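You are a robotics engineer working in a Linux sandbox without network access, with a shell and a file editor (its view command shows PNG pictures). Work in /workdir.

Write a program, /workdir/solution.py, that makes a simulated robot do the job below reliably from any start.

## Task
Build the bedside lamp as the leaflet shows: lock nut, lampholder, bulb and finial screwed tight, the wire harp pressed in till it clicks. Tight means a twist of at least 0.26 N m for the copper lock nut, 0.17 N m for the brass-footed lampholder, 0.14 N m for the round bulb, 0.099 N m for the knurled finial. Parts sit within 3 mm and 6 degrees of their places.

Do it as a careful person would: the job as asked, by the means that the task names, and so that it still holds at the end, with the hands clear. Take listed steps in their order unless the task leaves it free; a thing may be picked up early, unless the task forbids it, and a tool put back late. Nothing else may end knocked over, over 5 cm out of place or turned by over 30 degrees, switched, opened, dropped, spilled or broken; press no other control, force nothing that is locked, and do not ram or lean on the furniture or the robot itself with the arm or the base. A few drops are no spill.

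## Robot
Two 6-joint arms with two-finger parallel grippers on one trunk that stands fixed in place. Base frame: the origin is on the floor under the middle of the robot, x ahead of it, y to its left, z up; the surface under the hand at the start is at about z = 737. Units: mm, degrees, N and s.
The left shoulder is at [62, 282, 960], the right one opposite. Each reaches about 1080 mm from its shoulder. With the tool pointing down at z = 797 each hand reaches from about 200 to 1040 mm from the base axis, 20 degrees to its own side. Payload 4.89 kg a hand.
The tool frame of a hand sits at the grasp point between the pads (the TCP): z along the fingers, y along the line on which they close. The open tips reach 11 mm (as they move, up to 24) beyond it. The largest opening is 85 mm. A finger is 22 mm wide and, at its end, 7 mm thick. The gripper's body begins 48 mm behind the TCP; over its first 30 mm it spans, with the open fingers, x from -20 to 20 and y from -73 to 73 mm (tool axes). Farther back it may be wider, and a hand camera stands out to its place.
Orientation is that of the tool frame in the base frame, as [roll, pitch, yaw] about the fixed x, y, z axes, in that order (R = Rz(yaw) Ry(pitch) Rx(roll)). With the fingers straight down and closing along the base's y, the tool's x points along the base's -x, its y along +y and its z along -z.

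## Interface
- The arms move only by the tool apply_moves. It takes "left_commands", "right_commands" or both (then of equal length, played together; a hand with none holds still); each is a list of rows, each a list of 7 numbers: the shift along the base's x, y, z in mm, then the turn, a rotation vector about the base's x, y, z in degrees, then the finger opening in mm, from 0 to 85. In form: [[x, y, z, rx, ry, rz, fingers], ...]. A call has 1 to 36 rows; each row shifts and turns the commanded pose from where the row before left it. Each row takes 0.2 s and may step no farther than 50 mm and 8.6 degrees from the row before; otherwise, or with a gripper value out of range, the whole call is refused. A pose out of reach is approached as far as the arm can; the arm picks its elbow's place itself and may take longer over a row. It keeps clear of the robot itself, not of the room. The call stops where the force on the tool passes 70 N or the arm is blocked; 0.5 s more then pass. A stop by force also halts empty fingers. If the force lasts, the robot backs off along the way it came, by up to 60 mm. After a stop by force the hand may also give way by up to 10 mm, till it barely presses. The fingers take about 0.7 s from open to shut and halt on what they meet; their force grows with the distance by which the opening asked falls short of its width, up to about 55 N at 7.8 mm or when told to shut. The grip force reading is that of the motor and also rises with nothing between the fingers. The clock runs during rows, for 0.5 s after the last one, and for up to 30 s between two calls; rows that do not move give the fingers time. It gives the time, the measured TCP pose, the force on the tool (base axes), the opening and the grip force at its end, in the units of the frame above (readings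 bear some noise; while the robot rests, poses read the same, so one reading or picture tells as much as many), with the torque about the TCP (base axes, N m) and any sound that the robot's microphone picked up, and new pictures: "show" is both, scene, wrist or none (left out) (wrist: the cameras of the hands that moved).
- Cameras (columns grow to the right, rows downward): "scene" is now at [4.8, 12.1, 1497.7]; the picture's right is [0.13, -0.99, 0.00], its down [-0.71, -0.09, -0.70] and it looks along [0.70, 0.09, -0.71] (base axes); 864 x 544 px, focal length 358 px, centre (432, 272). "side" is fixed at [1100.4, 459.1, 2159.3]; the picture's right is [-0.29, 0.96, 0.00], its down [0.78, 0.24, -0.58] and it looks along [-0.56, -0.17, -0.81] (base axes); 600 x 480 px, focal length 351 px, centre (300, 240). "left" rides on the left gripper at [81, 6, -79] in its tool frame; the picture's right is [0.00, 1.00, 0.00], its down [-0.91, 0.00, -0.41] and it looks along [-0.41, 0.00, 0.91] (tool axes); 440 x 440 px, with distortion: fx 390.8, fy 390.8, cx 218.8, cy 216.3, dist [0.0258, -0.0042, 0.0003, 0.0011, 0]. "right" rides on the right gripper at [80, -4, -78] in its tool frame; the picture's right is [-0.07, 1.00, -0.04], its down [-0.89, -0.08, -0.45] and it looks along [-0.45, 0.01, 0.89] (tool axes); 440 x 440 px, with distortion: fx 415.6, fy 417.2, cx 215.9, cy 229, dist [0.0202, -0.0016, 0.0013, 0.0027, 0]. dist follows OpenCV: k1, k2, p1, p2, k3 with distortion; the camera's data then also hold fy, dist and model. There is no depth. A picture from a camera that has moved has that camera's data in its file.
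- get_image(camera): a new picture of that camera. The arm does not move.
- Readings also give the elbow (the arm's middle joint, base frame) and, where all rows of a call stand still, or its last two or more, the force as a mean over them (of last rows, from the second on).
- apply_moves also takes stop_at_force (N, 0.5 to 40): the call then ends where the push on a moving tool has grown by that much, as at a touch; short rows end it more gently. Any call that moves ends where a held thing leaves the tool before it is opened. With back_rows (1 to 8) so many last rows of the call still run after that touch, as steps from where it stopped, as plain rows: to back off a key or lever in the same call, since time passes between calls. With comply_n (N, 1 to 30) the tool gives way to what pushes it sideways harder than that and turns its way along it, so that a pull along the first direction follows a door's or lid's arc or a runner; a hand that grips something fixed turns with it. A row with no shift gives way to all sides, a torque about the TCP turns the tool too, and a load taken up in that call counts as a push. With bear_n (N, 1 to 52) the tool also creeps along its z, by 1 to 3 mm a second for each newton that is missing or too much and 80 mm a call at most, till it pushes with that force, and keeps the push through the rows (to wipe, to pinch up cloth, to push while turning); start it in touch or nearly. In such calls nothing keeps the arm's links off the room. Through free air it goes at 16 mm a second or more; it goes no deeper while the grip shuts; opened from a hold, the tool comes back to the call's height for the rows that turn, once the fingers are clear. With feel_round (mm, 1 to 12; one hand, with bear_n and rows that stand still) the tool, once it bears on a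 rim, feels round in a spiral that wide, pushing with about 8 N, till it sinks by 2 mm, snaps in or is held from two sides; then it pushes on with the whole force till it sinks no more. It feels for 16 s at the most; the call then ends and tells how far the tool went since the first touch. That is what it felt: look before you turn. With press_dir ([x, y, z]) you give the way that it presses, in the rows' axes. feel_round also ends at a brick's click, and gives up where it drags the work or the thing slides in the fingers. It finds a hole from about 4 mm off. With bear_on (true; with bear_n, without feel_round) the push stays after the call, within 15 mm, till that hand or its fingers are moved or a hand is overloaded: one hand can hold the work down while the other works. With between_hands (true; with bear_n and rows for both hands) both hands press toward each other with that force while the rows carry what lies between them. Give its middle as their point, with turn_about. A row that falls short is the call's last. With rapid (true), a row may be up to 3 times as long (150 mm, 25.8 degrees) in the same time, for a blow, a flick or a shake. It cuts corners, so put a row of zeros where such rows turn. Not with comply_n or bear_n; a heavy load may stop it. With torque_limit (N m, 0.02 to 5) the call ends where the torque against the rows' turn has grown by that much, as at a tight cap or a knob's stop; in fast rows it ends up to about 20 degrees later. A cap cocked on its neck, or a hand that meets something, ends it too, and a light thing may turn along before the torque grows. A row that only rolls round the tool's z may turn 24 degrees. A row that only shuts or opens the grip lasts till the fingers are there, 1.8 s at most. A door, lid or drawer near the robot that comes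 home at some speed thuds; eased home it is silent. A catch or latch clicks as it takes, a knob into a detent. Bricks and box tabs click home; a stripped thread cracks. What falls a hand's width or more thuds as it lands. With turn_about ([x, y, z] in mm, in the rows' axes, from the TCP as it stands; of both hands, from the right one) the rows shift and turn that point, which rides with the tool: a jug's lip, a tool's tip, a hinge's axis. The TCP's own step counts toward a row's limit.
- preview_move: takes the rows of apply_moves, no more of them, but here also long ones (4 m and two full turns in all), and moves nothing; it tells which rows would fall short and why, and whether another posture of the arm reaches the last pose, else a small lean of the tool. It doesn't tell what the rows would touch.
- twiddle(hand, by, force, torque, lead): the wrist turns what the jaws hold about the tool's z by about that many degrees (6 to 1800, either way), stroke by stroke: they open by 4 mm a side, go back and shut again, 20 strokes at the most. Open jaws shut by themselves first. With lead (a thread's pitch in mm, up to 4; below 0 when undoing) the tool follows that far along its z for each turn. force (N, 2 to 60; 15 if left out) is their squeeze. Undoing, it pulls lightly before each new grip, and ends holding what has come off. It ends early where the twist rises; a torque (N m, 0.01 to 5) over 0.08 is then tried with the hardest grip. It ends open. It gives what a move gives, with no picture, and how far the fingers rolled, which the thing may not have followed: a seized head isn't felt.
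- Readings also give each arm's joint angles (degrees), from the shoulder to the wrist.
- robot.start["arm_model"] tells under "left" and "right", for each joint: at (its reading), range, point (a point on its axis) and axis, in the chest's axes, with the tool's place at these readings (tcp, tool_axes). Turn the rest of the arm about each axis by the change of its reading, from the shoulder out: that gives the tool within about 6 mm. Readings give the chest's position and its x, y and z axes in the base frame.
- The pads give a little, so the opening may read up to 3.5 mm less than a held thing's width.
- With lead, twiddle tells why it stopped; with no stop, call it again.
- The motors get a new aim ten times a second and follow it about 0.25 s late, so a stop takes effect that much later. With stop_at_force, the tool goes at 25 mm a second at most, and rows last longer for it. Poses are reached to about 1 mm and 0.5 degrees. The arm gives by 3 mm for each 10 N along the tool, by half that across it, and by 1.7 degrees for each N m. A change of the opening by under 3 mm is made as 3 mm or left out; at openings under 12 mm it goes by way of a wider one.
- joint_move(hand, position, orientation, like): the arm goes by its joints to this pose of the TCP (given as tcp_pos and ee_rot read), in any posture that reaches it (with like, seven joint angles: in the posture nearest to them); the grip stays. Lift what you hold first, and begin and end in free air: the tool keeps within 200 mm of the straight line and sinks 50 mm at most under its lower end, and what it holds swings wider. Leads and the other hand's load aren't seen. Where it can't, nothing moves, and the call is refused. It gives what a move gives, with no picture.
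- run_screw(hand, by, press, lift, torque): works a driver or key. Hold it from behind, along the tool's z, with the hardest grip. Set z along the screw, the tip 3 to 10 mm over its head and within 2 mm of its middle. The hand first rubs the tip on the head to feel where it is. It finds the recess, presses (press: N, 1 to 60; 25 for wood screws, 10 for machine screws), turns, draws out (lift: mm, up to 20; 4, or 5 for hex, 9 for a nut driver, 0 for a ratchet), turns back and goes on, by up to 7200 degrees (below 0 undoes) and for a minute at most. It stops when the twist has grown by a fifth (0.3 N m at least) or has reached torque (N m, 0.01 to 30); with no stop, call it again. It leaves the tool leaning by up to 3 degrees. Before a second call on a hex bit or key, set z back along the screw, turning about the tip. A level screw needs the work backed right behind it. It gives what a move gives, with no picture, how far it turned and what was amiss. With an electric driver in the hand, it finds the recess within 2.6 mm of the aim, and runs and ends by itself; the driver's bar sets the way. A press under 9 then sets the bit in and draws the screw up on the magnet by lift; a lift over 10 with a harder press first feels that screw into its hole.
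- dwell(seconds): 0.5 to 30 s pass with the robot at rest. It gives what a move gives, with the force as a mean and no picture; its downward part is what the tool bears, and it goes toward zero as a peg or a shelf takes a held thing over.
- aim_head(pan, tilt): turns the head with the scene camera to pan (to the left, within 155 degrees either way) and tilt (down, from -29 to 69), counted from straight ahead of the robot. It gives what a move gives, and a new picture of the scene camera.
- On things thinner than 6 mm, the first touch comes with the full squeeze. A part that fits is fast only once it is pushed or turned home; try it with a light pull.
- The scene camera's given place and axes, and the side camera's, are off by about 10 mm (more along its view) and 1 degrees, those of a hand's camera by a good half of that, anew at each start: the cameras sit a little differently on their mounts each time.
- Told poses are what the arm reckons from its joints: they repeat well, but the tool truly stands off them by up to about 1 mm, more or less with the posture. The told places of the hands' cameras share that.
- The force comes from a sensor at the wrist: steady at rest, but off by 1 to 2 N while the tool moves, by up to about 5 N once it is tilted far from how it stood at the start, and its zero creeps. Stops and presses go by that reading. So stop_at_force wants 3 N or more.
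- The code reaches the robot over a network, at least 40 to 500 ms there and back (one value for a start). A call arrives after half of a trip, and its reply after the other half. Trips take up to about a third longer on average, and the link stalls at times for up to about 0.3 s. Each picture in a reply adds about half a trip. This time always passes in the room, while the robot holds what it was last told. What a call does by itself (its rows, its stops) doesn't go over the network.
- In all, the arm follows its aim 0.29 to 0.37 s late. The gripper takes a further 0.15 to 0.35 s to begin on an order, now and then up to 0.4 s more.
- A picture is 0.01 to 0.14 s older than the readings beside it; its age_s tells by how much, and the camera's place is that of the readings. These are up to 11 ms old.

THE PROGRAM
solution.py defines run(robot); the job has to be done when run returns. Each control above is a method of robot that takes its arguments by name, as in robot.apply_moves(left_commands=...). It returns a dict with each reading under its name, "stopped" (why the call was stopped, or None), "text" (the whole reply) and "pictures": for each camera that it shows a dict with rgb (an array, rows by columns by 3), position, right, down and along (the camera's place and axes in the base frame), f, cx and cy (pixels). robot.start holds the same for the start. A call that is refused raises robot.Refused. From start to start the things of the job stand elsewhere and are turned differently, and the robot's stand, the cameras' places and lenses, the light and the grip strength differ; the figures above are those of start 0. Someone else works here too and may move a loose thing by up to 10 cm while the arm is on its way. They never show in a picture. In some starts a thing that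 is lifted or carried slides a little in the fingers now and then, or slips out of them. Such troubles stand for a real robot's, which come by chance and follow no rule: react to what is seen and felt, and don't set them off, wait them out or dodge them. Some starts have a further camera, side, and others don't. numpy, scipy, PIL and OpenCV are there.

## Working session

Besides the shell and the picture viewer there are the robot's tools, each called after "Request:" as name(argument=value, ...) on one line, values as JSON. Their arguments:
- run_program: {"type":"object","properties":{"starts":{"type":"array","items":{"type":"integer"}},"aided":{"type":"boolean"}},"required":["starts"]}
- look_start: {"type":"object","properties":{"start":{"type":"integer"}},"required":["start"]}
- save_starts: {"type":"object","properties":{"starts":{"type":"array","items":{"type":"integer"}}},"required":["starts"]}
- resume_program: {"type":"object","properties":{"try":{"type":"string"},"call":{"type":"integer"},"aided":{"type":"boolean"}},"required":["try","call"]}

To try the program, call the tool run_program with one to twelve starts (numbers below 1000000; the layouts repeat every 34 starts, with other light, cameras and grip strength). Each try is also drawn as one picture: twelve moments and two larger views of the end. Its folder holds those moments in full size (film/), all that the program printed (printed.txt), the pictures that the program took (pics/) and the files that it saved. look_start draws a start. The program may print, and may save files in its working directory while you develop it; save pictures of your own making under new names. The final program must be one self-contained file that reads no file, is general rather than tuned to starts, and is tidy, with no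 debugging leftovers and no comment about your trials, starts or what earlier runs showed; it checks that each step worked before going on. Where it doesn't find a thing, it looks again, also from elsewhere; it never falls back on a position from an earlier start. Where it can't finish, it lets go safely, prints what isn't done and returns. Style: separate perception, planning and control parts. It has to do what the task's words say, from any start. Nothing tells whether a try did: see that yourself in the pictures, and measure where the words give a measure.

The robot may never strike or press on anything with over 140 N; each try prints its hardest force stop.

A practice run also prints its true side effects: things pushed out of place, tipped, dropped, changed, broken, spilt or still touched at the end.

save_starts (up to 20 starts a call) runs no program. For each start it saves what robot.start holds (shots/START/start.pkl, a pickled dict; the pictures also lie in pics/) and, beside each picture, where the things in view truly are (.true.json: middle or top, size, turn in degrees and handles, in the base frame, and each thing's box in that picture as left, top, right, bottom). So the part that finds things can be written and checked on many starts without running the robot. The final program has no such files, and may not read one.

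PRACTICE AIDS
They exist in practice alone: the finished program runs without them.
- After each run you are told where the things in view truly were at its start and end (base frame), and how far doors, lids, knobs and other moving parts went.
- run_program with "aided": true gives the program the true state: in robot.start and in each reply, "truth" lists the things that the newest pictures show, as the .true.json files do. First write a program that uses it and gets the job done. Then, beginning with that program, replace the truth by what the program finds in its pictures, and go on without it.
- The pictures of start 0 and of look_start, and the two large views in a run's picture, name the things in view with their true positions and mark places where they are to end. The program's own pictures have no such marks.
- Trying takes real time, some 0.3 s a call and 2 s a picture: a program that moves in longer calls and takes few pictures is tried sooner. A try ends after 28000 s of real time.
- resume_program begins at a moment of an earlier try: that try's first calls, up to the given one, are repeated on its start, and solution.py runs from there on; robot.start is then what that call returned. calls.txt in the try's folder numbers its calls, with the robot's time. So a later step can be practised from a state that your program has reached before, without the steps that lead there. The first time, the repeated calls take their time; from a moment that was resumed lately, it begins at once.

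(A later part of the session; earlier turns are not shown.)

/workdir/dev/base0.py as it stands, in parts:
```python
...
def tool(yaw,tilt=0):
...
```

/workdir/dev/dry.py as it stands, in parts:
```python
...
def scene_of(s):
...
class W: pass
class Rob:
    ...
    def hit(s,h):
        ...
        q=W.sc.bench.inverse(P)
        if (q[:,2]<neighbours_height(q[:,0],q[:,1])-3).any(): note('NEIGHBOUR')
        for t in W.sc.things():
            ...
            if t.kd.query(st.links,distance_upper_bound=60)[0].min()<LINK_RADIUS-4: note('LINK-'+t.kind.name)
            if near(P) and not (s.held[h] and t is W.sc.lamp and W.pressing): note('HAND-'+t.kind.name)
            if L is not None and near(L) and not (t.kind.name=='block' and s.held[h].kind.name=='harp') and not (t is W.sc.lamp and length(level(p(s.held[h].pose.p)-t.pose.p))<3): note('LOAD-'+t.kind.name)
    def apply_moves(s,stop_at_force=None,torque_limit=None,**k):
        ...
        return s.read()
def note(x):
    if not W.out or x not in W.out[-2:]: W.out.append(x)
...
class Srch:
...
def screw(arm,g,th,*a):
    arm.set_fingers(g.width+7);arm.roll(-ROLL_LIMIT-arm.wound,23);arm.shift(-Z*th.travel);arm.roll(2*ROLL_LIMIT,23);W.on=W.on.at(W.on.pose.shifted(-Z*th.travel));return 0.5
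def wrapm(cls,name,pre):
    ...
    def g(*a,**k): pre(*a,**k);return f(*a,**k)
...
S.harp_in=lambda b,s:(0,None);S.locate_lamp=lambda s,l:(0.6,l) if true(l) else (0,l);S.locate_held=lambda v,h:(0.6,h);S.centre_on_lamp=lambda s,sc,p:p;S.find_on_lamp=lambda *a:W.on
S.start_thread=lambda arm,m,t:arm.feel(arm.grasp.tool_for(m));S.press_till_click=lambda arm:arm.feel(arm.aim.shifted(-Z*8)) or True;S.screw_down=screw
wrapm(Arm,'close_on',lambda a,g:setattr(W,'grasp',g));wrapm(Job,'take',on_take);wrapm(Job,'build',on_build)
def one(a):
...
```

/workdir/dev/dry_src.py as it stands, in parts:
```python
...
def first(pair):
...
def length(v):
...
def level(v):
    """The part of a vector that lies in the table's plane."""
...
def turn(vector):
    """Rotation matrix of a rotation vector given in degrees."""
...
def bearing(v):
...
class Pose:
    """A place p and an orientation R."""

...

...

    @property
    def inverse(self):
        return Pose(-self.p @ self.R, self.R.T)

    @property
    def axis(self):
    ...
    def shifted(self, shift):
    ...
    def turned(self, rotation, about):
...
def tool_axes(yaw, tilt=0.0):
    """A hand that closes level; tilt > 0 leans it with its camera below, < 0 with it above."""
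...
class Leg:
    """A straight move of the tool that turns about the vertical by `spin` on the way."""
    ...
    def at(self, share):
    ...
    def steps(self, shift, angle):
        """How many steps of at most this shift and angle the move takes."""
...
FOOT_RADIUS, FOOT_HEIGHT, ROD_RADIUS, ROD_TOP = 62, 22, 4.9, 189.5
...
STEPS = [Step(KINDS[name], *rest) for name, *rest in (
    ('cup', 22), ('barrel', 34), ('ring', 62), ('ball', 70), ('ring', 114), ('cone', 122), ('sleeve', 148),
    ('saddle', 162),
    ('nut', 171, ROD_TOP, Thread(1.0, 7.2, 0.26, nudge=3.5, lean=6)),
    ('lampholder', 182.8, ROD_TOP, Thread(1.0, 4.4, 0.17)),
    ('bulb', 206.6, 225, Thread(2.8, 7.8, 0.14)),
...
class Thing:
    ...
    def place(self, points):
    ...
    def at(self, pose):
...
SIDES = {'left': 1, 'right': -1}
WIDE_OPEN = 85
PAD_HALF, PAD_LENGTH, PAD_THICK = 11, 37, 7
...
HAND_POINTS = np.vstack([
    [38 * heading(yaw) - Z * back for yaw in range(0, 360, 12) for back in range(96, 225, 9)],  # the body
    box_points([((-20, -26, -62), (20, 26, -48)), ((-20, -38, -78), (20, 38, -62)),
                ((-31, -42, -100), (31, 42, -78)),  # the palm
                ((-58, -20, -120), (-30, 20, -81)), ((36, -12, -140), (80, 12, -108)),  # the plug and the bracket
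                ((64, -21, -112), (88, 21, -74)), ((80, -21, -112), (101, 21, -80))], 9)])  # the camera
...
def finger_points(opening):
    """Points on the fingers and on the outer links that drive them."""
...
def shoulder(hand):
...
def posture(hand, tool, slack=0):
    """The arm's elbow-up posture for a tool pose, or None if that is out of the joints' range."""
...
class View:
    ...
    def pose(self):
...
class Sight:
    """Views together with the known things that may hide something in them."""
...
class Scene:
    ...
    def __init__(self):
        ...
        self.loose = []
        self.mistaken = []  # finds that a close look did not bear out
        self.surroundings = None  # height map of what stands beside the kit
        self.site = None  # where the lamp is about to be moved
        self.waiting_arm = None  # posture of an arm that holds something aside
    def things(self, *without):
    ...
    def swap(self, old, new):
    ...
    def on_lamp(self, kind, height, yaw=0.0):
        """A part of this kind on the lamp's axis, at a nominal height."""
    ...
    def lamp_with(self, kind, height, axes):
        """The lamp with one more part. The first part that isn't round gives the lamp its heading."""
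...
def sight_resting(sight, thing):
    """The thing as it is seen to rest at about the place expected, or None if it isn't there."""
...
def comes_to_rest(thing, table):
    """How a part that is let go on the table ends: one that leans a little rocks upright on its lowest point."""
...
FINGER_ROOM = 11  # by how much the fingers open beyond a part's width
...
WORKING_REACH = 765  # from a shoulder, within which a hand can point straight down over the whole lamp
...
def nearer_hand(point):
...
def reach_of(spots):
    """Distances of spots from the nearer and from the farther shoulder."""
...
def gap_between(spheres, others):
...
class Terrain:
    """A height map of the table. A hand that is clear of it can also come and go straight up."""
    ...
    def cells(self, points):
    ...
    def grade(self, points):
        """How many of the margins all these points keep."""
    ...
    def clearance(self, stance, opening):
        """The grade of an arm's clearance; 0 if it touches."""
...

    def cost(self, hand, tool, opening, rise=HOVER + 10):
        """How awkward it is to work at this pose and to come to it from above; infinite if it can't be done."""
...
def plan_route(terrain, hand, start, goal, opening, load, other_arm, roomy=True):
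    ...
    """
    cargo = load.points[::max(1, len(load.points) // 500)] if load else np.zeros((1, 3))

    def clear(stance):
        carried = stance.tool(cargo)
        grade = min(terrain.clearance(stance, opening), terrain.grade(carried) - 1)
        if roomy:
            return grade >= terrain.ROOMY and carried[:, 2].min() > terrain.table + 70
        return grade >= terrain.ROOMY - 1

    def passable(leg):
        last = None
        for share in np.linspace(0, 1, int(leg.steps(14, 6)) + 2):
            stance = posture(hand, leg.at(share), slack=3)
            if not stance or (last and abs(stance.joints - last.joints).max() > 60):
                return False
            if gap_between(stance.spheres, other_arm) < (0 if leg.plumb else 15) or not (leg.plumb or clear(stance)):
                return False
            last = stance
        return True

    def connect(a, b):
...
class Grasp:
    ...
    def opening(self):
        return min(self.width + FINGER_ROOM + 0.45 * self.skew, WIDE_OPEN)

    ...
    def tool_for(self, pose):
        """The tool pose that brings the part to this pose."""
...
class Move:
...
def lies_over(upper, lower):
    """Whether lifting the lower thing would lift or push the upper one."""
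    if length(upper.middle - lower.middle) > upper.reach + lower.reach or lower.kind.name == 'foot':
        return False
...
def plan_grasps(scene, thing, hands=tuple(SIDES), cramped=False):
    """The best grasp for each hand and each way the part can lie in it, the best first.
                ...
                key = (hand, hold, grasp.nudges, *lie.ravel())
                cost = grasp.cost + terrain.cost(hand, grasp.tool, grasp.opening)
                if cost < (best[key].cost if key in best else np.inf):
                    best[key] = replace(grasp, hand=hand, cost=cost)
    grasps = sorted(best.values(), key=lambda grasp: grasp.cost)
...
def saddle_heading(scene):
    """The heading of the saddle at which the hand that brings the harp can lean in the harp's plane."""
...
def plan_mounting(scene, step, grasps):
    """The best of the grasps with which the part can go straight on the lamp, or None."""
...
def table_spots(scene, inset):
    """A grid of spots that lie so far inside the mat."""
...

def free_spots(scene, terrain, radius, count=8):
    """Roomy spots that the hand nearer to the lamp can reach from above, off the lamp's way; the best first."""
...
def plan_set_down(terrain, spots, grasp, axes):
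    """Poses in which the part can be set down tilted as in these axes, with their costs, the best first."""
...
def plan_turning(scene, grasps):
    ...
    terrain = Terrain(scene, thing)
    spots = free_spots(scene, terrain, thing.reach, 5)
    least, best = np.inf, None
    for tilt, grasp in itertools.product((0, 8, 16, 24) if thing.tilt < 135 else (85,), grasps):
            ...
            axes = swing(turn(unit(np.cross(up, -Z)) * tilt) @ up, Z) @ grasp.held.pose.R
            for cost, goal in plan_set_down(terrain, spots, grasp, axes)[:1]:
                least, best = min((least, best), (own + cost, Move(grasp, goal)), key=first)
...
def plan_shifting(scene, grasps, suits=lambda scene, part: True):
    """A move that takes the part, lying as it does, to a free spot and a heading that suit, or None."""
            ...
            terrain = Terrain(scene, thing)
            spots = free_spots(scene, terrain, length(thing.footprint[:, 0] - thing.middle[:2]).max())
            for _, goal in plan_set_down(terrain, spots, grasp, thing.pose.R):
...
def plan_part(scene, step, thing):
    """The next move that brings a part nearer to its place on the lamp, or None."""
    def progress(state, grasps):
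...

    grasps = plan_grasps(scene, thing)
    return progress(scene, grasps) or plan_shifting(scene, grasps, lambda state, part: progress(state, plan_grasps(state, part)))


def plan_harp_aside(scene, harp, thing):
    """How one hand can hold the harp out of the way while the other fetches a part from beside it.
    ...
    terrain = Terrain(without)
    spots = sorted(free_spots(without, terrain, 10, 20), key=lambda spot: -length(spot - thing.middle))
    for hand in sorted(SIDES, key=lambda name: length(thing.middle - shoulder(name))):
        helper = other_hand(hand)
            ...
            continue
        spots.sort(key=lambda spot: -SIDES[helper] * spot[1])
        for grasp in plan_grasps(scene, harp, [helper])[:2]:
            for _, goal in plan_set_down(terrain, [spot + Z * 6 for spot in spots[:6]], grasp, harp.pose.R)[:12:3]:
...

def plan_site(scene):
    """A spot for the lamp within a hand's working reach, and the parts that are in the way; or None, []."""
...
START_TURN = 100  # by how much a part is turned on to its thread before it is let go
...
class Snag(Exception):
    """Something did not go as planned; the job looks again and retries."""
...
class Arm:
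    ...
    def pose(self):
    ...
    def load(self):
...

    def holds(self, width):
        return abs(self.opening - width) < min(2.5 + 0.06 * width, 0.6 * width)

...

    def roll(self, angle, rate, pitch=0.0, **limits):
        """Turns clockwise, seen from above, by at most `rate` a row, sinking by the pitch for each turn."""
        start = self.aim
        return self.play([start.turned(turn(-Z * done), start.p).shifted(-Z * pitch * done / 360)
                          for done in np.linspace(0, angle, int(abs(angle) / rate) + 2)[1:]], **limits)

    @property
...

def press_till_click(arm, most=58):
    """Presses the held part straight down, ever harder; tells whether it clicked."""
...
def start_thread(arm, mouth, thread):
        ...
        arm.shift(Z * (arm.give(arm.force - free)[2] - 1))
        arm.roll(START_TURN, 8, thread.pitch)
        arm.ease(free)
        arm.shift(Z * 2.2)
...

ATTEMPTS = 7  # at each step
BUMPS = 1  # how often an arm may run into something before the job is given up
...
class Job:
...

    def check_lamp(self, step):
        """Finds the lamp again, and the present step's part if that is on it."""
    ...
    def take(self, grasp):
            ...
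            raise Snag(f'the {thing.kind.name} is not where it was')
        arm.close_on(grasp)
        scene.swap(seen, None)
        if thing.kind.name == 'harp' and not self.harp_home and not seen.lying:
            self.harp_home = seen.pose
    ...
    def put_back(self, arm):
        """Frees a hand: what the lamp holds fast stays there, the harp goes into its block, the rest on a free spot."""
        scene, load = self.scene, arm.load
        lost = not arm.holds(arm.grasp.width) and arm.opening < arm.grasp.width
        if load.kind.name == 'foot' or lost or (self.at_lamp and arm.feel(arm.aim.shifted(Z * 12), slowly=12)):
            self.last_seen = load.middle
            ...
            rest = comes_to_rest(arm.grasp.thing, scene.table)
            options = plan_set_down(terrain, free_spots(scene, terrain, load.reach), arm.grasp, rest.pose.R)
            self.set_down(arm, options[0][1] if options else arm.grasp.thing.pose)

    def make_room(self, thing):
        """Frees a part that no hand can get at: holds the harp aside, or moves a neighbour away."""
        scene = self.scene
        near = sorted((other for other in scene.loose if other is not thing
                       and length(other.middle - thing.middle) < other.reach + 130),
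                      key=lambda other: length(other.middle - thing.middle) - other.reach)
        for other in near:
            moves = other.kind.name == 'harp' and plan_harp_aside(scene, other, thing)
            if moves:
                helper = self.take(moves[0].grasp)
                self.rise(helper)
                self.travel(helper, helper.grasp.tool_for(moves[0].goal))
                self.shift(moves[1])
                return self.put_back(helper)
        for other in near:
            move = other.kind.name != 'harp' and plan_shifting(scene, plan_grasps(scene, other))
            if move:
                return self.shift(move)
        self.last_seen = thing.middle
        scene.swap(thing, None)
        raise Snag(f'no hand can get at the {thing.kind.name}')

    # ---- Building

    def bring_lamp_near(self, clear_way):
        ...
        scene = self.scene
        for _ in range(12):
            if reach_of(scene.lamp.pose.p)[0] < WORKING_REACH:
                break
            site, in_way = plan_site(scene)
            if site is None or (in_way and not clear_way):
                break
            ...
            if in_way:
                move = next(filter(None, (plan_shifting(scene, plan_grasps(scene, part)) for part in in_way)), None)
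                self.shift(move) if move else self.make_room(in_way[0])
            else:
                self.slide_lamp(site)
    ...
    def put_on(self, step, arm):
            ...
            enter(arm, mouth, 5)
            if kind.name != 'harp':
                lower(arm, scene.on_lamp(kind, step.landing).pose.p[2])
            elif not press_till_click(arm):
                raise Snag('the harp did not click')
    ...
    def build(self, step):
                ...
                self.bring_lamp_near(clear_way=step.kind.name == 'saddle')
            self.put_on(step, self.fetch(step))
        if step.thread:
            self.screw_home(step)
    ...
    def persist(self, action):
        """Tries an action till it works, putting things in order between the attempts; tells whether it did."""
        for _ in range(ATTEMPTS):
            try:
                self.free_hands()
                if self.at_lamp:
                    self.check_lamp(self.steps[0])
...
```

```bash
cd /workdir && sed -i "s/neighbours_height(q\[:,0\],q\[:,1\])-3)/neighbours_height(q[:,0],q[:,1])-8)/; s/arm.shift(-Z\*th.travel);/arm.shift(-Z*(th.travel-1));/" dev/dry.py && time timeout 575 dev/py dev/dry.py n 34:64
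```

```text
34 ok 913s/38 |bal L0[foo] R50 |fin R105 L85 L0 HAND-foot
35 ok 930s/41 |cup L40[har] R10 R40 |rin R25(77) |lam R115 R45 R0 |fin R80 L0 HAND-foot
36 ok 845s/30 |bar L0[foo] L40 |fin R85 L0 HAND-foot
37 ok 858s/33 |cup L0[foo] L45 |sad L0 LOAD-bulb 
38 ok 851s/31 |rin L10[foo] L20 |fin R85 L0 HAND-foot
39 ok 917s/37 |rin L0[foo] R40 |fin R129~ R129 L89 L0 HAND-foot
40 FAIL 792s/38 |sle L10[foo] R0 |bul R70 LOAD-block |fin {no hand can get at finial} {no hand can get at finial} {no hand can get at finial} {no hand can get at finial} {no hand can get at finial} {no hand can get at finial} {no hand can get at finial}
41 ok 887s/32 |cup L0[foo] L40 |fin R85 R0 L0 HAND-foot
42 ok 928s/32 |sad R55[lam] R92[bul] LOAD-foot L15[foo] R0 |fin R80 L0 HAND-foot
43 ok 943s/36 |rin L15[foo] L35 |fin L105 L85 L0 R0 HAND-foot
44 ok 900s/35 |sad L120[lam] L0[foo] R0 |bul R79 HAND-block LOAD-block |fin R85 L0 HAND-foot
45 ok 1019s/51 |rin L10[foo] R40 |lam L35[har] R70~ HAND-lampholder L35[har] R75 L45 L0 |fin R80 L0 HAND-foot
46 ok 913s/36 |bal L5[foo] L40 |fin L135 L85 L0 HAND-foot
47 ok 981s/41 |con L30[har] R15 R30 |sad L105[fin] L5[foo] L0 |fin R80 L0 HAND-foot
48 ok 966s/42 |cup L60[bul] LOAD-cup L40 |sad L80[bul] L0[foo] R0 |fin R134~ R134 R89 L0 HAND-foot
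49 ok 909s/35 |sad R135[lam] L0[foo] R0 
50 FAIL 831s/39 |sle L0[foo] L0 |fin {no hand can get at finial} {no hand can get at finial} {no hand can get at finial} {no hand can get at finial} {no hand can get at finial} {no hand can get at finial} {no hand can get at finial}
51 ok 922s/35 |bar L0[foo] R45 |fin R120 L85 L0 HAND-foot
52 FAIL 851s/36 |sad L10[foo] R0 |fin {no hand can get at finial} {no hand can get at finial} {no hand can get at finial} {no hand can get at finial} {no hand can get at finial} {no hand can get at finial} {no hand can get at finial}
53 ok 890s/32 |con L10[foo] L45 |fin R110 R85 L0 HAND-foot
54 ok 901s/35 |sad L55[lam] L5[foo] R0 
55 ok 853s/33 |sle L0[foo] L0 |fin L80 L85 L0 HAND-foot
56 ok 850s/35 |rin L0[foo] L40 |fin R80 L0 HAND-foot
57 ok 974s/39 |bar L0[foo] L45[har] R25 R45 |lam L125 R55 L0 |fin R80 L0 HAND-foot
58 ok 859s/31 |rin L0 HAND-foot |fin R105 R85 L0 HAND-foot
59 ok 851s/30 |cup L0[foo] R40 |fin R85 L0 HAND-foot
60 ok 910s/35 |bar L5[foo] L45 |fin R100 R85 L0 HAND-foot
61 ok 873s/31 |bal L0[foo] R50 |lam L120 L70 L0 |fin R85 L0 HAND-foot
62 ok 852s/32 |bal L0[foo] R50 |bul L61 LOAD-leaflet |fin R80 L0 HAND-foot
63 FAIL 745s/30 |rin L10[foo] R40 |sha L0 {left hand has no free way} {left hand has no free way} {left hand has no free way} {left hand has no free way} {left hand has no free way} {left hand has no free way} {left hand has no free way} {hile clearing hands: left hand has no free way} {hile clearing hands: left hand has no free way}
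real	9m5.653s
user	17m57.205s
sys	0m0.963s
```

```bash
cd /workdir && cat > dev/d1.py <<'EOF'
from dry import *
import dry,pickle
def f(s):
    print(one((sys.argv[1],s))[:100]);sc=W.job.scene
    print(s,'lamp',sc.lamp.pose.p,'block',sc.block.pose.p,[(t.kind.name,t.middle,round(t.tilt),round(bearing(t.pose.axis)),len(plan_grasps(sc,t))) for t in sc.loose])
    for h,a in W.job.arms.items():
        if a.grasp: print(h,a.pose.p,a.grasp.thing.pose.p,[ (r,(lambda q:q and (q.joints.round(),Terrain(sc).clearance(q,a.opening),Terrain(sc).grade(q.tool(a.grasp.held.points))))(posture(h,a.pose.shifted(Z*r)))) for r in (0,45,80,120,160,250)])
with Pool(2) as p: p.map(f,[int(a) for a in sys.argv[2:]],1)
EOF
dev/py dev/d1.py n 40 50 52 63 | sed 's/np.int64//g; s/array//g'
```

```text
50 FAIL 831s/36 |sle L0[foo] L0 |fin {no hand can get at finial} {no hand can get at finial} {no han
50 lamp [655. 198. 745.] block [887.   2. 744.] []
63 FAIL 745s/29 |rin L10[foo] R40 |sha L0 {left hand has no free way} {left hand has no free way} {l
63 lamp [736.  85. 743.] block [ 901. -219.  742.] [('finial', ([ 762., -231.,  751.]), 100, -19, 50)]
left [922. 350. 898.] [937. 327. 743.] [(0, (([ -4.,  59.,  37.,  96.,  90., 120.]), (4), (0))), (45, (([ -4.,  58.,  31.,  90.,  90., 120.]), (4), (0))), (80, (([ -4.,  59.,  25.,  84.,  90., 120.]), (5), (0))), (120, None), (160, None), (250, None)]
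40 FAIL 792s/35 |sle L10[foo] R0 |bul R70 LOAD-block |fin {no hand can get at finial} {no hand can g
40 lamp [678. -21. 748.] block [ 893. -159.  747.] []
52 FAIL 851s/35 |sad L10[foo] R0 |fin {no hand can get at finial} {no hand can get at finial} {no ha
52 lamp [710. 128. 732.] block [910. -62. 731.] []
```

```bash
cd /workdir && cat > /tmp/e.py <<'EOF'
from ed import *
rep('''def plan_site(scene):''','''def shut_in(scene, step):
    """The parts by the lamp that no hand could take once this step's part is on it."""
    near = [thing for thing in scene.loose if thing.kind.name not in (step.kind.name, 'harp')
            and length(level(thing.middle - scene.lamp.pose.p)) < 190]
    if not near or step.seat < 160:
        return []
    after = copy.copy(scene)
    axes = scene.lamp.pose.R if scene.lamp.kind.period else turn(Z * saddle_heading(scene))
    after.lamp, after.loose = scene.lamp_with(step.kind, step.seat, axes), []
    return [thing for thing in near if sum(not grasp.nudges for grasp in plan_grasps(after, thing)) < 3]


def plan_site(scene):''')
rep('''                move = next(filter(None, (plan_shifting(scene, plan_grasps(scene, part)) for part in in_way)), None)
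                self.shift(move) if move else self.make_room(in_way[0])
''','''                self.clear_away(in_way)
''')
rep('''    # ---- Building
''','''    def clear_away(self, parts):
        """Moves one of the parts to a free spot, or makes room for that."""
        move = next(filter(None, (plan_shifting(self.scene, plan_grasps(self.scene, part)) for part in parts)), None)
        if move:
            self.shift(move)
        else:
            self.make_room(parts[0])

    # ---- Building
''')
rep('''            self.put_on(step, self.fetch(step))
''','''            for _ in range(4):
                parts = shut_in(scene, step)
                if not parts:
                    break
                self.clear_away(parts)
            self.put_on(step, self.fetch(step))
''')
rep('''    def clear(stance):
        carried = stance.tool(cargo)
        grade = min(terrain.clearance(stance, opening), terrain.grade(carried) - 1)
        if roomy:
            return grade >= terrain.ROOMY and carried[:, 2].min() > terrain.table + 70
        return grade >= terrain.ROOMY - 1

    def passable(leg):
        last = None
        for share in np.linspace(0, 1, int(leg.steps(14, 6)) + 2):
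            stance = posture(hand, leg.at(share), slack=3)
            if not stance or (last and abs(stance.joints - last.joints).max() > 60):
                return False
            if gap_between(stance.spheres, other_arm) < (0 if leg.plumb else 15) or not (leg.plumb or clear(stance)):
                return False
            last = stance
        return True
''','''    outline = np.vstack([cargo, finger_points(round(opening)), HAND_POINTS])

    def clear(stance):
        carried = stance.tool(cargo)
        grade = min(terrain.clearance(stance, opening), terrain.grade(carried) - 1)
        return grade >= terrain.ROOMY and carried[:, 2].min() > terrain.table + 70

    def squeezes_through(leg, stances):
        """Whether the leg is cramped only while it draws away from the start or nears the goal."""
        crowding = np.array([terrain.crowding(stance, outline) for stance in stances])
        widest = crowding.argmin()
        leaving, arriving = np.diff(crowding[:widest + 1]), np.diff(crowding[widest:])
        return (crowding[widest] == 0 and (leaving <= 0).all() and (arriving >= 0).all()
                and (crowding[-1] == 0 or Leg(leg.end, goal).plumb))

    def passable(leg):
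        stances = []
        for share in np.linspace(0, 1, int(leg.steps(14, 6) * (1 if roomy else 2)) + 2):
            stance = posture(hand, leg.at(share), slack=3)
            if not stance or (stances and abs(stance.joints - stances[-1].joints).max() > 60):
                return False
            if gap_between(stance.spheres, other_arm) < (0 if leg.plumb else 15):
                return False
            if roomy and not leg.plumb and not clear(stance):
                return False
            stances.append(stance)
        return roomy or leg.plumb or squeezes_through(leg, stances)
''')
rep('''if load else np.zeros((1, 3))

    outline''','''if load else np.zeros((1, 3))
    outline''')
rep('''    def cost(self, hand, tool, opening''','''    def crowding(self, stance, outline):
        """How often the arm's links and these points of its hand come within the narrow margins."""
        points = stance.tool(outline)
        crowded = self.maps[self.cells(points)][:, :self.ROOMY] > points[:, 2:]
        return crowded.sum() + (points[:, 2] < self.table + 5).sum() + len(self.MARGINS) - self.grade(stance.links)

    def cost(self, hand, tool, opening''')
EOF
dev/py /tmp/e.py; sed -i "s/if near(P) and not (s.held\[h\] and t is W.sc.lamp and W.pressing): note('HAND-'+t.kind.name)/if near(P) and not (t is W.sc.lamp and (s.held[h] and W.pressing or W.on and W.on.kind.name=='finial')): note('HAND-'+t.kind.name+'@'+where())/; s/note('LOAD-'+t.kind.name)/note('LOAD-'+t.kind.name+'@'+where())/" dev/dry.py; sed -i "s/^def note(x):/def where(): return '.'.join(f.name for f in traceback.extract_stack()[-6:-4])\ndef note(x):/" dev/dry.py;  time dev/py dev/dry.py n 40 50 52 63 58 37 44 45 64 65 66 67
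```

```text
40 FAIL 792s/37 |sle L10[foo] R0 |bul R70 LOAD-block@close_on.set_fingers LOAD-block@rise.follow |fin {no hand can get at finial} {no hand can get at finial} {no hand can get at finial} {no hand can get at finial} {no hand can get at finial} {no hand can get at finial} {no hand can get at finial}
50 FAIL 831s/38 |sle L0[foo] L0 |fin {no hand can get at finial} {no hand can get at finial} {no hand can get at finial} {no hand can get at finial} {no hand can get at finial} {no hand can get at finial} {no hand can get at finial}
52 FAIL 851s/37 |sad L10[foo] R0 |fin {no hand can get at finial} {no hand can get at finial} {no hand can get at finial} {no hand can get at finial} {no hand can get at finial} {no hand can get at finial} {no hand can get at finial}
63 ok 881s/31 |rin L10[foo] R40 
58 ok 859s/34 |rin L0 HAND-foot@let_go.set_fingers |fin R105 R85 L0
37 ok 858s/32 |cup L0[foo] L45 |sad L0 LOAD-bulb@close_on.set_fingers LOAD-bulb@rise.follow 
44 ok 900s/35 |sad L120[lam] L0[foo] R0 |bul R79 HAND-block@close_on.set_fingers LOAD-block@close_on.set_fingers HAND-block@rise.follow LOAD-block@rise.follow 
45 ok 1019s/49 |rin L10[foo] R40 |lam L35[har] R70~ HAND-lampholder@close_on.feel L35[har] R75 L45 L0 
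64 ok 856s/29 |bar L0[foo] L45 
65 ok 992s/43 |bar L20[har] R45 LOAD-leaflet@close_on.set_fingers LOAD-leaflet@rise.follow R45 |sad R15[nut] L0[foo] L0 
66 ok 916s/31 |sad L105[fin] L10[foo] L40 |fin L105 L85 L0
67 ok 998s/35 |rin L0[foo] R35 |rin L40[har] R10 L30 |fin R120 L85 L0
real	3m57.528s
user	7m16.083s
sys	0m0.579s
```

```bash
cd /workdir && cat > dev/d1.py <<'EOF'
from dry import *
import dry,pickle
class Stop(BaseException): pass
def mr(job,th):
    if th.kind.name==sys.argv[2]:
        sc=job.scene
        for t in sc.things(): t.__dict__.pop('kd',None)
        pickle.dump((sc,th),open(f'/tmp/sc{W.s}.pk','wb'));G=plan_grasps(sc,th)
        print(W.s,'lamp',sc.lamp.pose.p,'block',sc.block.pose.p,th.middle,round(th.tilt),round(bearing(th.pose.axis)),[(g.hand[0],round(g.lean),round(g.cost),bool(g.nudges)) for g in G][:12],free_spots(sc,Terrain(sc,th),th.reach),flush=True);raise Stop
wrapm(Job,'make_room',mr)
def f(s):
    W.s=s
    try: one((sys.argv[1],s))
    except Stop: pass
with Pool(2) as p: p.map(f,[int(a) for a in sys.argv[3:]],1)
EOF
dev/py dev/d1.py n finial 40 50 52 | sed 's/np.int64//g; s/array//g; s/, False//g'
```

```text
40 lamp [678. -21. 748.] block [ 893. -159.  747.] [755.  93. 755.] 100 -111 [('l', 110, 6), ('l', 115, 9), ('l', 160, 11), ('l', 105, 11), ('l', 120, 12), ('l', 125, 12), ('l', 155, 13), ('l', 130, 14), ('l', 135, 14), ('l', 150, 14), ('l', 145, 15), ('l', 130, 15)] [([ 652., -228.,  747.]), ([ 693., -210.,  747.]), ([ 743., -201.,  747.]), ([ 784., -183.,  747.]), ([ 772., -232.,  747.]), ([ 654., -178.,  747.]), ([ 795., -143.,  747.]), ([ 714., -170.,  747.])]
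50 lamp [655. 198. 745.] block [887.   2. 744.] [765.  79. 753.] 100 107 [('r', 105, 5), ('r', 100, 6), ('r', 110, 6), ('r', 95, 8), ('r', 115, 8), ('r', 120, 11), ('r', 120, 11), ('r', 110, 11), ('r', 115, 13), ('r', 125, 13), ('r', 125, 13), ('r', 130, 14)] [([622., 386., 744.]), ([662., 389., 744.]), ([629., 427., 744.]), ([702., 382., 744.]), ([669., 429., 744.]), ([743., 364., 744.]), ([785., 337., 744.]), ([709., 422., 744.])]
52 lamp [710. 128. 732.] block [910. -62. 731.] [773.   5. 739.] 100 97 [('r', 110, 6), ('r', 115, 9), ('r', 105, 11), ('r', 120, 11), ('r', 125, 11), ('r', 130, 14), ('r', 135, 14), ('r', 155, 14), ('r', 150, 15), ('r', 145, 15), ('r', 145, 15), ('r', 140, 15)] [([652., 317., 731.]), ([702., 320., 731.]), ([660., 358., 731.]), ([742., 322., 731.]), ([648., 397., 731.]), ([710., 361., 731.]), ([783., 304., 731.]), ([688., 399., 731.])]
```

```bash
cd /workdir && cat > /tmp/e.py <<'EOF'
from ed import *
redef('def free_spots(','''
def free_spots(scene, terrain, hand, radius, count=8):
    """Roomy spots off the lamp's way that this hand and the one nearer to the lamp can reach; the best first."""
    spots = table_spots(scene, 45)
    lane = np.linspace(scene.lamp.pose.p, scene.lamp.pose.p if scene.site is None else scene.site, 16)
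    room = np.minimum(terrain.room(spots), cdist(spots, lane).min(1) - FOOT_RADIUS) - radius
    builder = nearer_hand(lane[-1])
    to_builder = length((spots - shoulder(builder))[:, :2])
    merit = (np.minimum(room, 70) - 0.6 * np.maximum(to_builder - 840, 0)
             - 0.15 * np.maximum(reach_of(spots)[1] - 880, 0) - 0.8 * np.maximum(190 - length(spots - lane[-1]), 0))

    def trouble(name, spot):
        return min(75, *(terrain.cost(name, Pose(spot + Z * 26, tool_axes(yaw)), 35) for yaw in range(0, 360, 60)))

    chosen = []
    for i in sorted(np.flatnonzero(room > 12), key=lambda k: -merit[k]):
        if all(length(spots[i] - other) > 40 for _, other in chosen):
            chosen.append((trouble(builder, spots[i]) + 2 * trouble(hand, spots[i]) - merit[i], spots[i]))
    return [spot for _, spot in sorted(chosen, key=first)[:count]]
''')
rep('''    spots = free_spots(scene, terrain, thing.reach, 5)
''','''    spots = {hand: free_spots(scene, terrain, hand, thing.reach, 5) for hand in SIDES}
''')
rep("for cost, goal in plan_set_down(terrain, spots, grasp, axes)[:1]:","for cost, goal in plan_set_down(terrain, spots[grasp.hand], grasp, axes)[:1]:")
rep("spots = free_spots(scene, terrain, length(","spots = free_spots(scene, terrain, hand, length(")
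rep('''    spots = sorted(free_spots(without, terrain, 10, 20), key=lambda spot: -length(spot - thing.middle))
''','')
rep('''        spots.sort(key=lambda spot: -SIDES[helper] * spot[1])
''','''        spots = sorted(free_spots(without, terrain, helper, 10, 20), key=lambda spot: -SIDES[helper] * spot[1])
''')
rep('''    grasps = plan_grasps(scene, thing)
    return progress(scene, grasps) or plan_shifting(scene, grasps, lambda state, part: progress(state, plan_grasps(state, part)))''',
'''    grasps = plan_grasps(scene, thing)
    return progress(scene, grasps) or plan_shifting(
        scene, grasps, lambda state, part: progress(state, plan_grasps(state, part)))''')
EOF
dev/py /tmp/e.py; cat > dev/d2.py <<'EOF'
from dry import *
import pickle
for s in sys.argv[1:]:
    sc,th=pickle.load(open(f'/tmp/sc{s}.pk','rb'));st=[x for x in STEPS if x.kind.name==th.kind.name][0]
    for i in range(4):
        t=time.time();m=plan_part(sc,st,th);print(s,m and (m.grasp.hand,round(m.grasp.lean),m.goal and m.goal.p),f'{time.time()-t:.1f}')
        if not m or not m.goal: break
        n=comes_to_rest(th.at(m.goal),sc.table);sc.swap(th,n);th=n
EOF
dev/py dev/d2.py 40 50 52
```

```text
40 ('left', 110, array([675., 181., 756.])) 3.6
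40 ('left', 85, array([671., 173., 750.])) 0.9
40 ('left', 0, None) 0.7
50 ('right', 105, array([684., -96., 754.])) 2.1
50 ('right', 85, array([699., -93., 747.])) 0.9
50 ('left', 10, array([622., 386., 744.])) 5.2
50 ('left', 0, None) 0.6
52 ('right', 110, array([ 674., -154.,  740.])) 2.9
52 ('right', 85, array([ 680., -145.,  734.])) 0.9
52 ('left', 5, array([652., 317., 731.])) 5.2
52 ('left', 0, None) 0.7
```

```bash
cd /workdir && cat > /tmp/e.py <<'EOF'
from ed import *
rep("free_spots(scene, terrain, load.reach)","free_spots(scene, terrain, arm.hand, load.reach)")
rep('''        return min(self.width + FINGER_ROOM + 0.45 * self.skew, WIDE_OPEN)''','''        skew, off_middle = np.radians(self.skew), abs(self.held.place(self.hold.ends.mean(0))[0])
        askew = self.width / np.cos(skew) + 2 * (PAD_HALF + off_middle) * np.tan(skew)
        return min(askew + FINGER_ROOM, 3 * self.thing.reach + FINGER_ROOM, WIDE_OPEN)''')
EOF
dev/py /tmp/e.py; (C=600 dev/py dev/dry.py s 100:124 > /tmp/s.txt; C=600 dev/py dev/dry.py m 124:148 > /tmp/m.txt) & sleep 570; cat /tmp/s.txt
```

```text
100 ok 1017s/44 |rin L10[foo] L30 <slip90> {held thing left tool} L82(79) |lam R55 R0 <slip90> {held thing left tool} R90 R0 
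101 ok 1075s/42 |rin L0[foo] R35 |rin L40[har] R10 L30 |bul L43 <slip107> {held thing left tool} R67 |fin R95 R85 R0 <slip0> {held thing left tool} R0
102 ok 961s/34 |rin R40 <slip90> {held thing left tool} L0[foo] L40 |nut L10 <slip90> {held thing left tool} R120 R65 
103 ok 1032s/40 |cup L40[har] R10 R40 |rin R25(77) |con R45 <slip90> {held thing left tool} L45 |sad R0 <slip180> {held thing left tool} R155 HAND-saddle@rise.follow L40 HAND-saddle@drive.follow HAND-saddle@close_on.feel |lam R115 R35 R0 
104 ok 1030s/40 |bar L0[foo] L40 LOAD-bulb@close_on.set_fingers LOAD-bulb@rise.follow |lam R45 <slip180> {held thing left tool} L130 R30 L0 |bul L25 <slip107> {held thing left tool} L107 L83 
105 ok 915s/34 |cup L0[foo] L45 |bal R50 <slip0> {held thing left tool} L35 |con R45 <slip118> {held thing left tool} L78 
106 ok 925s/32 |bal L50 <slip45> {held thing left tool} HAND-ball@let_go.set_fingers L10[foo] LOAD-ball@slide_lamp.feel LOAD-ball@slide_lamp.shift R69 LOAD-foot@close_on.set_fingers LOAD-foot@rise.follow |rin L20 <slip90> {held thing left tool} L60 
107 FAIL 1135s/158 |bar R45 <slip0> {held thing left tool} L0[foo] LOAD-barrel@slide_lamp.feel LOAD-barrel@slide_lamp.shift L90[lam] R0[rin] L0[rin] L0[rin] L0[rin] L0[rin] L0[rin] L0[rin] {barrel cannot be brought into a good grip} L0[rin] L0[rin] L0[rin] L0[rin] L0[rin] L0[rin] L0[rin] L0[rin] {barrel cannot be brought into a good grip} L0[rin] L0[rin] L0[rin] L0[rin] L0[rin] L0[rin] L0[rin] L0[rin] {barrel cannot be brought into a good grip} L0[rin] L0[rin] L0[rin] L0[rin] L0[rin] L0[rin] L0[rin] L0[rin] {barrel cannot be brought into a good grip} L0[rin] L0[rin] L0[rin] L0[rin] L0[rin] <sl
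108 ok 932s/42 |cup L40 <slip0> {held thing left tool} L40 <slip0> {held thing left tool} R40 |sle L10[foo] R0 |bul R61 LOAD-block@close_on.set_fingers LOAD-block@rise.follow |fin L120 L80 L0
109 ok 1040s/56 |cup L0[foo] L40 <slip180> {held thing left tool} L15[har] R175 <slip90> {held thing left tool} L55 |lam L100 L35 L0 |fin R105 R85 L0
110 ok 1054s/39 |cup R40 <slip162> {held thing left tool} R153 L55 |rin L40 <slip90> {held thing left tool} R40 |sad L125[lam] L55[bul] L15[foo] R0 
111 ok 971s/43 |rin L15[foo] L35 |con R25 <slip118> {held thing left tool} R63 |sad R40 <slip90> {held thing left tool} R87(118) HAND-saddle@close_on.feel 
112 ok 988s/37 |sad L120[lam] L0[foo] L0 |bul L24 LOAD-block@close_on.set_fingers LOAD-block@rise.follow |sha L0 <slip0> {held thing left tool} L5 |fin R85 L0 <slip100> {held thing left tool} R85 L0
113 ok 1020s/46 |rin L10[foo] R40 |lam L35[har] R99 L60 L0 |bul R52 <slip107> {held thing left tool} L57 
114 ok 967s/38 |rin R40 <slip90> {held thing left tool} L5[foo] R40 |bal L40 <slip0> {held thing left tool} L50 
115 ok 1004s/38 |rin L5[foo] LOAD-finial@close_on.set_fingers LOAD-finial@slide_lamp.shift L35 |con L45[har] R15 R30 |nut L0 <slip90> {held thing left tool} L75 |sha L0 <slip0> {held thing left tool} L5 
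116 ok 1084s/48 |cup R60[bul] LOAD-cup@close_on.set_fingers L40 |bar R45 <slip0> {held thing left tool} R45 <slip0> {held thing left tool} L0 L45 |sad R0[bul] L0[foo] R0 |fin L156~ L156 L86 L0
117 ok 1012s/38 |rin L40 <slip90> {held thing left tool} L55 |con L45 <slip118> {held thing left tool} L138 R73 |sad L10[nut] L0[foo] L0 
118 ok 1044s/51 |cup L45 <slip90> {held thing left tool} L85 L45 <slip162> {held thing left tool} L138 L50 |sle L0[foo] L0 |fin R105 R85 L10 L0
119 ok 1000s/44 |cup R40 <slip0> {held thing left tool} L0[foo] LOAD-cup@slide_lamp.feel LOAD-cup@slide_lamp.shift R55 LOAD-foot@close_on.set_fingers LOAD-foot@rise.follow |con R0 <slip180> {held thing left tool} R125 L40 |fin R85 L10 L0
120 ok 929s/36 |rin L40 <slip0> {held thing left tool} R40 |rin L10[foo] L20 <slip0> {held thing left tool} L20 
121 ok 939s/42 |rin L40 <slip0> {held thing left tool} L40 <slip90> {held thing left tool} L40 |bal L10[foo] R50 |rin R82(86) L45 
122 ok 926s/40 |sad R55[lam] L5[foo] R0 |bul R83 HAND-block@close_on.set_fingers LOAD-block@close_on.set_fingers LOAD-block@rise.follow |fin R85 L45 L0
```

```bash
cd /workdir && sleep 420; sed -E 's/\{[a-z]+ is not where it was\}//g; s/LOAD-[a-z]*@(close_on|rise)[a-z_.]*//g; s/\|[a-z]+ ([LR][0-9]+ <mv> +)+[LR][0-9]+( [LR]0)? //g' /tmp/m.txt | cut -c1-330
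```

```text
124 ok 878s/38 |bal R50 <mv>  L0[foo] LOAD-ball@slide_lamp.feel LOAD-ball@slide_lamp.shift L40   |bul L69   
125 FAIL 981s/141 |cup L40 <mv>  L0[foo] LOAD-cup@slide_lamp.feel LOAD-cup@slide_lamp.shift L0[sle] R45[bal] R45[bal] R45[bal] R45[bal] R45[bal] R45[bal] R45[bal] {cup cannot be brought into a good grip} R45[bal] R45[bal] R45[bal] R45[bal] R45[bal] R45[bal] R45[bal] <mv>  R45[bal] L0[bal] R0[con] R0[con] R0[con] R0[con] R0[con] 
126 ok 835s/31 |rin L0 HAND-foot@let_go.set_fingers 
127 ok 921s/37 |cup L0[foo] R40 R80 L0
128 ok 926s/38 |bar L5[foo] L45 |fin R110 L85 L0
129 ok 978s/45 |cup L120[bul] <mv>  L0[foo] LOAD-bulb@slide_lamp.feel LOAD-bulb@slide_lamp.shift R40 |lam L120 L60 L0 |fin R85 R0 <mv>  R0
130 ok 889s/38 |bal L0[foo] R50 |bul R58(83) 
131 ok 876s/36 |rin L10[foo] R40 
132 FAIL 749s/29 |bar L0[foo] L45 <mv>  R45 |bul {no hand can get at bulb} {no hand can get at bulb} {no hand can get at bulb} {no hand can get at bulb} {no hand can get at bulb} {no hand can get at bulb} {no hand can get at bulb}
133 ok 1064s/59 |bar L20[har] R45   R45 |sad R15[nut] L0[foo] L0 <mv>  L15 
134 ok 947s/39 |sad L105[fin] L10[foo] L40 |lam R75 R0 <mv>  R0 <mv>  R0 
135 ok 1023s/46 |rin L0[foo] R35 |rin L40[har] R10 L30 
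136 ok 904s/36 |bal L0[foo] R50 L0
137 ok 1016s/46 |cup L40[har] R10 R40 <mv>  R40 <mv>  L40 |rin R25(77) <mv>  R0 L30 
138 ok 865s/37 |bar L0[foo] L40 L0
139 ok 942s/39 |cup L0[foo] L45 
140 ok 963s/49 |rin L10[foo] L20 
```

```bash
cd /workdir && pkill -f dry.py; cat > /tmp/e.py <<'EOF'
from ed import *
rep('''        for _ in range(12):
            if reach_of(scene.lamp.pose.p)[0] < WORKING_REACH:
                break
''','''        for _ in range(12):
            if reach_of(scene.lamp.pose.p)[0] < WORKING_REACH:
                break
            self.restock()
''')
rep('''            for _ in range(4):
                parts = shut_in(scene, step)
''','''            for _ in range(4):
                self.restock()
                parts = shut_in(scene, step)
''')
redef('    def make_room(','''
    def make_room(self, thing):
        """Frees a part that no hand can get at: holds the harp aside, or moves a neighbour well away."""
        scene = self.scene
        near = neighbours(scene, thing)
        for other in near:
            moves = other.kind.name == 'harp' and plan_harp_aside(scene, other, thing)
            if moves:
                helper = self.take(moves[0].grasp)
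                self.rise(helper)
                self.travel(helper, helper.grasp.tool_for(moves[0].goal))
                self.shift(moves[1])
                return self.put_back(helper)
        for other in near:
            move = other.kind.name != 'harp' and plan_shifting(
                scene, plan_grasps(scene, other), lambda after, moved: moved not in neighbours(after, thing))
            if move:
                return self.shift(move)
        self.last_seen = thing.middle
        scene.swap(thing, None)
        raise Snag(f'no hand can get at the {thing.kind.name}')
''')
rep('''def shut_in(scene, step):''','''def neighbours(scene, thing):
    """The parts that may be in the way of a hand that takes this one, the nearest first."""
    gaps = [(length(other.middle - thing.middle) - other.reach, other) for other in scene.loose if other is not thing]
    return [other for gap, other in sorted(gaps, key=first) if gap < 110]


def shut_in(scene, step):''')
EOF
dev/py /tmp/e.py; sed -i 's/,free_spots(sc,Terrain(sc,th),th.reach)//' dev/d1.py; tail -n +18 /tmp/m.txt | grep FAIL | cut -c1-300; dev/py dev/d1.py m bulb 132 | sed 's/np.int64//g; s/array//g; s/, False//g'
```

```text
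132 lamp [734.  96. 740.] block [911. -33. 739.] [ 777. -139.  757.] 70 -160 []
```

```bash
cd /workdir && cat > /tmp/q.py <<'EOF'
from dry import *
import pickle
sc,th=pickle.load(open('/tmp/sc132.pk','rb'))
print([(t.kind.name,t.middle,lies_over(t,th)) for t in sc.loose], th.pose.p, th.handle)
for s in (30,64,98):
    sc=scene_of(s);print([(t.kind.name,t.middle) for t in sc.loose if t.kind.name in('bulb','shade','finial')])
EOF
dev/py /tmp/q.py | sed 's/np.//g; s/array//g'
```

```text
[('shade', ([835., 387., 785.]), False), ('harp', ([908.,  -5., 806.]), False), ('bulb', ([ 777., -139.,  757.]), True_), ('finial', ([ 745., -144.,  747.]), True_)] [ 806. -129.  746.] [ 767. -143.  761.]
[('shade', ([835., 387., 785.])), ('bulb', ([ 777., -139.,  757.])), ('finial', ([ 745., -144.,  747.]))]
[('shade', ([835., 387., 785.])), ('bulb', ([ 777., -139.,  757.])), ('finial', ([ 745., -144.,  747.]))]
[('shade', ([835., 387., 785.])), ('bulb', ([ 777., -139.,  757.])), ('finial', ([ 745., -144.,  747.]))]
```

```bash
cd /workdir && cat > /tmp/e.py <<'EOF'
from ed import *
rep('''    if length(upper.middle - lower.middle) > upper.reach + lower.reach or lower.kind.name == 'foot':''','''    if length(upper.middle - lower.middle) > upper.reach + lower.reach or upper.middle[2] < lower.middle[2]:''')
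rep('''        return abs(self.opening - width) < min(2.5 + 0.06 * width, 0.6 * width)''','''        return not self.empty and abs(self.opening - width) < 2.5 + 0.06 * width''')
rep('''    def holds(self, width):''','''    @property
    def empty(self):
        return self.opening < self.fingers + 1.4

    def holds(self, width):''')
rep('''        lost = not arm.holds(arm.grasp.width) and arm.opening < arm.grasp.width
        if load.kind.name == 'foot' or lost or (''','''        if load.kind.name == 'foot' or arm.empty or (''')
rep('''        scene, load = self.scene, arm.load
''','''        scene, load = self.scene, arm.load
        arm.rest()
''')
rep('''    def roll(self, angle, rate, pitch=0.0, **limits):''','''    def roll(self, angle, rate, pitch=0.0, aside=0.0, **limits):''')
rep('''        """Turns clockwise, seen from above, by at most `rate` a row, sinking by the pitch for each turn."""
''','''        """Turns clockwise, seen from above, by at most `rate` a row, sinking by the pitch for each turn.

        The axis is the tool's own, or lies so far aside along the pads.
        """
''')
rep("start.turned(turn(-Z * done), start.p)","start.turned(turn(-Z * done), start(X * aside))")
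rep("        arm.roll(START_TURN, 8, thread.pitch)\n","        arm.roll(START_TURN, 8, thread.pitch, aside=level(arm.load.pose.p - arm.pose.p) @ arm.pose.R[:, 0])\n")
redef('def press_till_click(','''
def press_till_click(arm, height, most=58):
    """Presses the held part straight down toward this height, ever harder; tells whether it clicked."""
    free, clicked = arm.rest(), False
    for _ in range(25):
        resistance = arm.force - free
        if clicked or resistance[2] > most or arm.load.pose.p[2] < height - 4:
            break
        arm.shift(arm.give(-Z * 5 + 0.6 * level(resistance) * (resistance[2] > 3)))
        clicked = arm.heard('snap') or arm.heard('click')
    arm.shift(arm.give(arm.force - free))
    return clicked
''')
rep('''            if kind.name != 'harp':
                lower(arm, scene.on_lamp(kind, step.landing).pose.p[2])
            elif not press_till_click(arm):''','''            height = scene.on_lamp(kind, step.landing).pose.p[2]
            if kind.name != 'harp':
                lower(arm, height)
            elif not press_till_click(arm, height):''')
rep('''        self.mistaken = []  # finds that a close look did not bear out
''','''        self.mistaken = []  # finds that a close look did not bear out
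        self.fumbled = []  # tool poses at which a grasp has failed
''')
rep('''                cost = grasp.cost + terrain.cost(hand, grasp.tool, grasp.opening)
''','''                cost = grasp.cost + terrain.cost(hand, grasp.tool, grasp.opening)
                cost += 60 * sum(Leg(tool, grasp.tool).steps(15, 25) < 1 for tool in scene.fumbled)
''')
rep('''        arm.close_on(grasp)
        scene.swap(seen, None)
''','''        scene.fumbled.append(grasp.tool)
        arm.close_on(grasp)
        scene.fumbled.pop()
        scene.swap(seen, None)
''')
rep('''    def check_lamp(self, step):''','''    def recount(self):
        """Forgets the parts that are no longer seen where they were."""
        scene, views = self.scene, self.sweep()
        for thing in scene.loose:
            scene.swap(thing, sight_resting(Sight(views, scene.things(thing)), thing))

    def check_lamp(self, step):''')
rep('''        for _ in range(ATTEMPTS):
            try:
                self.free_hands()
''','''        for attempt in range(ATTEMPTS):
            try:
                self.free_hands()
                if attempt % 3 == 2:
                    self.recount()
''')
rep("ATTEMPTS = 7 ","ATTEMPTS = 9 ")
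EOF
dev/py /tmp/e.py; sed -i 's/S.press_till_click=lambda arm:/S.press_till_click=lambda arm,h:/' dev/dry.py; cat > /tmp/q.py <<'EOF'
from dry import *
def f(s):
    sc=scene_of(s);harp=[t for t in sc.loose if t.kind.name=='harp'][0];sc.loose=[t for t in sc.loose if t.kind.name in('harp','shade')]
    if reach_of(sc.lamp.pose.p)[0]>WORKING_REACH: sc.lamp=sc.lamp.at(Pose(np.r_[plan_site(sc)[0][:2],sc.table]))
    h=saddle_heading(sc)
    for st in STEPS[:11]: sc.lamp=sc.lamp_with(st.kind,st.seat,turn(Z*h))
    G=plan_grasps(sc,harp);o=''
    for d in range(-90,90,15):
        sc.lamp=sc.lamp.at(Pose(sc.lamp.pose.p,turn(Z*(h+d))));m=plan_mounting(sc,STEPS[11],G);o+=f' {m.grasp.lean:2.0f}' if m else ' --'
    return f'{s:2}{o}'
with Pool(2) as p: print('\n'.join(r for r in p.map(f,range(34),1) if '--' in r or max(map(int,r.split()[1:]))>25))
EOF
time dev/py /tmp/q.py
```

```text
 0 40 40 40 40 40 40 40 40 40 40 40 40
 1 40 40 40 40 10 10 10 10 10 10 40 40
 2 40 40 40 35 35 40 40 40 40 40 40 40
 3 40 40 45 40 40 40 40 40 40 40 40 40
 4 40 40 40 35 35 40 40 40 40 40 40 40
 5 45 40 45 35 35 40 45 40 45 45 45 45
 6 40 40 40 40 40 40 40 40 40 40 40 40
 7 45 45 45 15 15 40 45 45 45 45 45 45
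 8  5  5  5  5  5  5  5  5  5  5 40  0
 9 40 40 40 40 40 40 40 40 40 40 40 40
10 40 40 40 30 30 40 40 40 40 40 40 40
11 40 35 35 35 35 35 35 40 40 40 40 40
12 40 40 40 45 35 40 40 40 40 40 40 40
13 40 40 40 35 35 40 40 40 40 40 40 40
14 40 40 45 45 20 40 40 40 40 40 40 40
15 40 40 45 30 30 40 40 40 40 40 40 40
16 40 40 40 40 40 40 15 15 40 40 40 40
17 45 40 45 30 30 40 40 40 40 45 45 45
18 40 40 40 35 35 40 40 40 40 40 40 40
19 45 45 45 35 35 40 45 45 45 45 45 45
20 40 40 45 40 40 40 40 40 40 40 40 40
21 45 45 45 40 40 40 35 35  5 40 40 40
22 45 45 45 15 15 40 45 45 45 45 45 45
23 40 40 45 20 20 40 40 40 40 40 40 40
24 40 40 40 40 40 40 45 40 45 45 45 45
25 40 40 40 35 35 40 40 40 40 40 40 40
26 40 40 45 40 40 40 40 40 40 40 40 40
27 45 40 40 35 35 40 45 40 45 45 45 45
28 45 45 45 15 15 40 45 45 45 45 45 45
29 40 40 40 40 40 40 40 40 40 40 40 40
30 40 40 40 45 30 40 40 40 40 40 40 40
32 45 45 45 40 40 40 45 45 45 45 45 45
33 40 40 40 40 40 40 40 40 40 40 40 40
real	0m48.899s
user	1m34.672s
sys	0m0.410s
```

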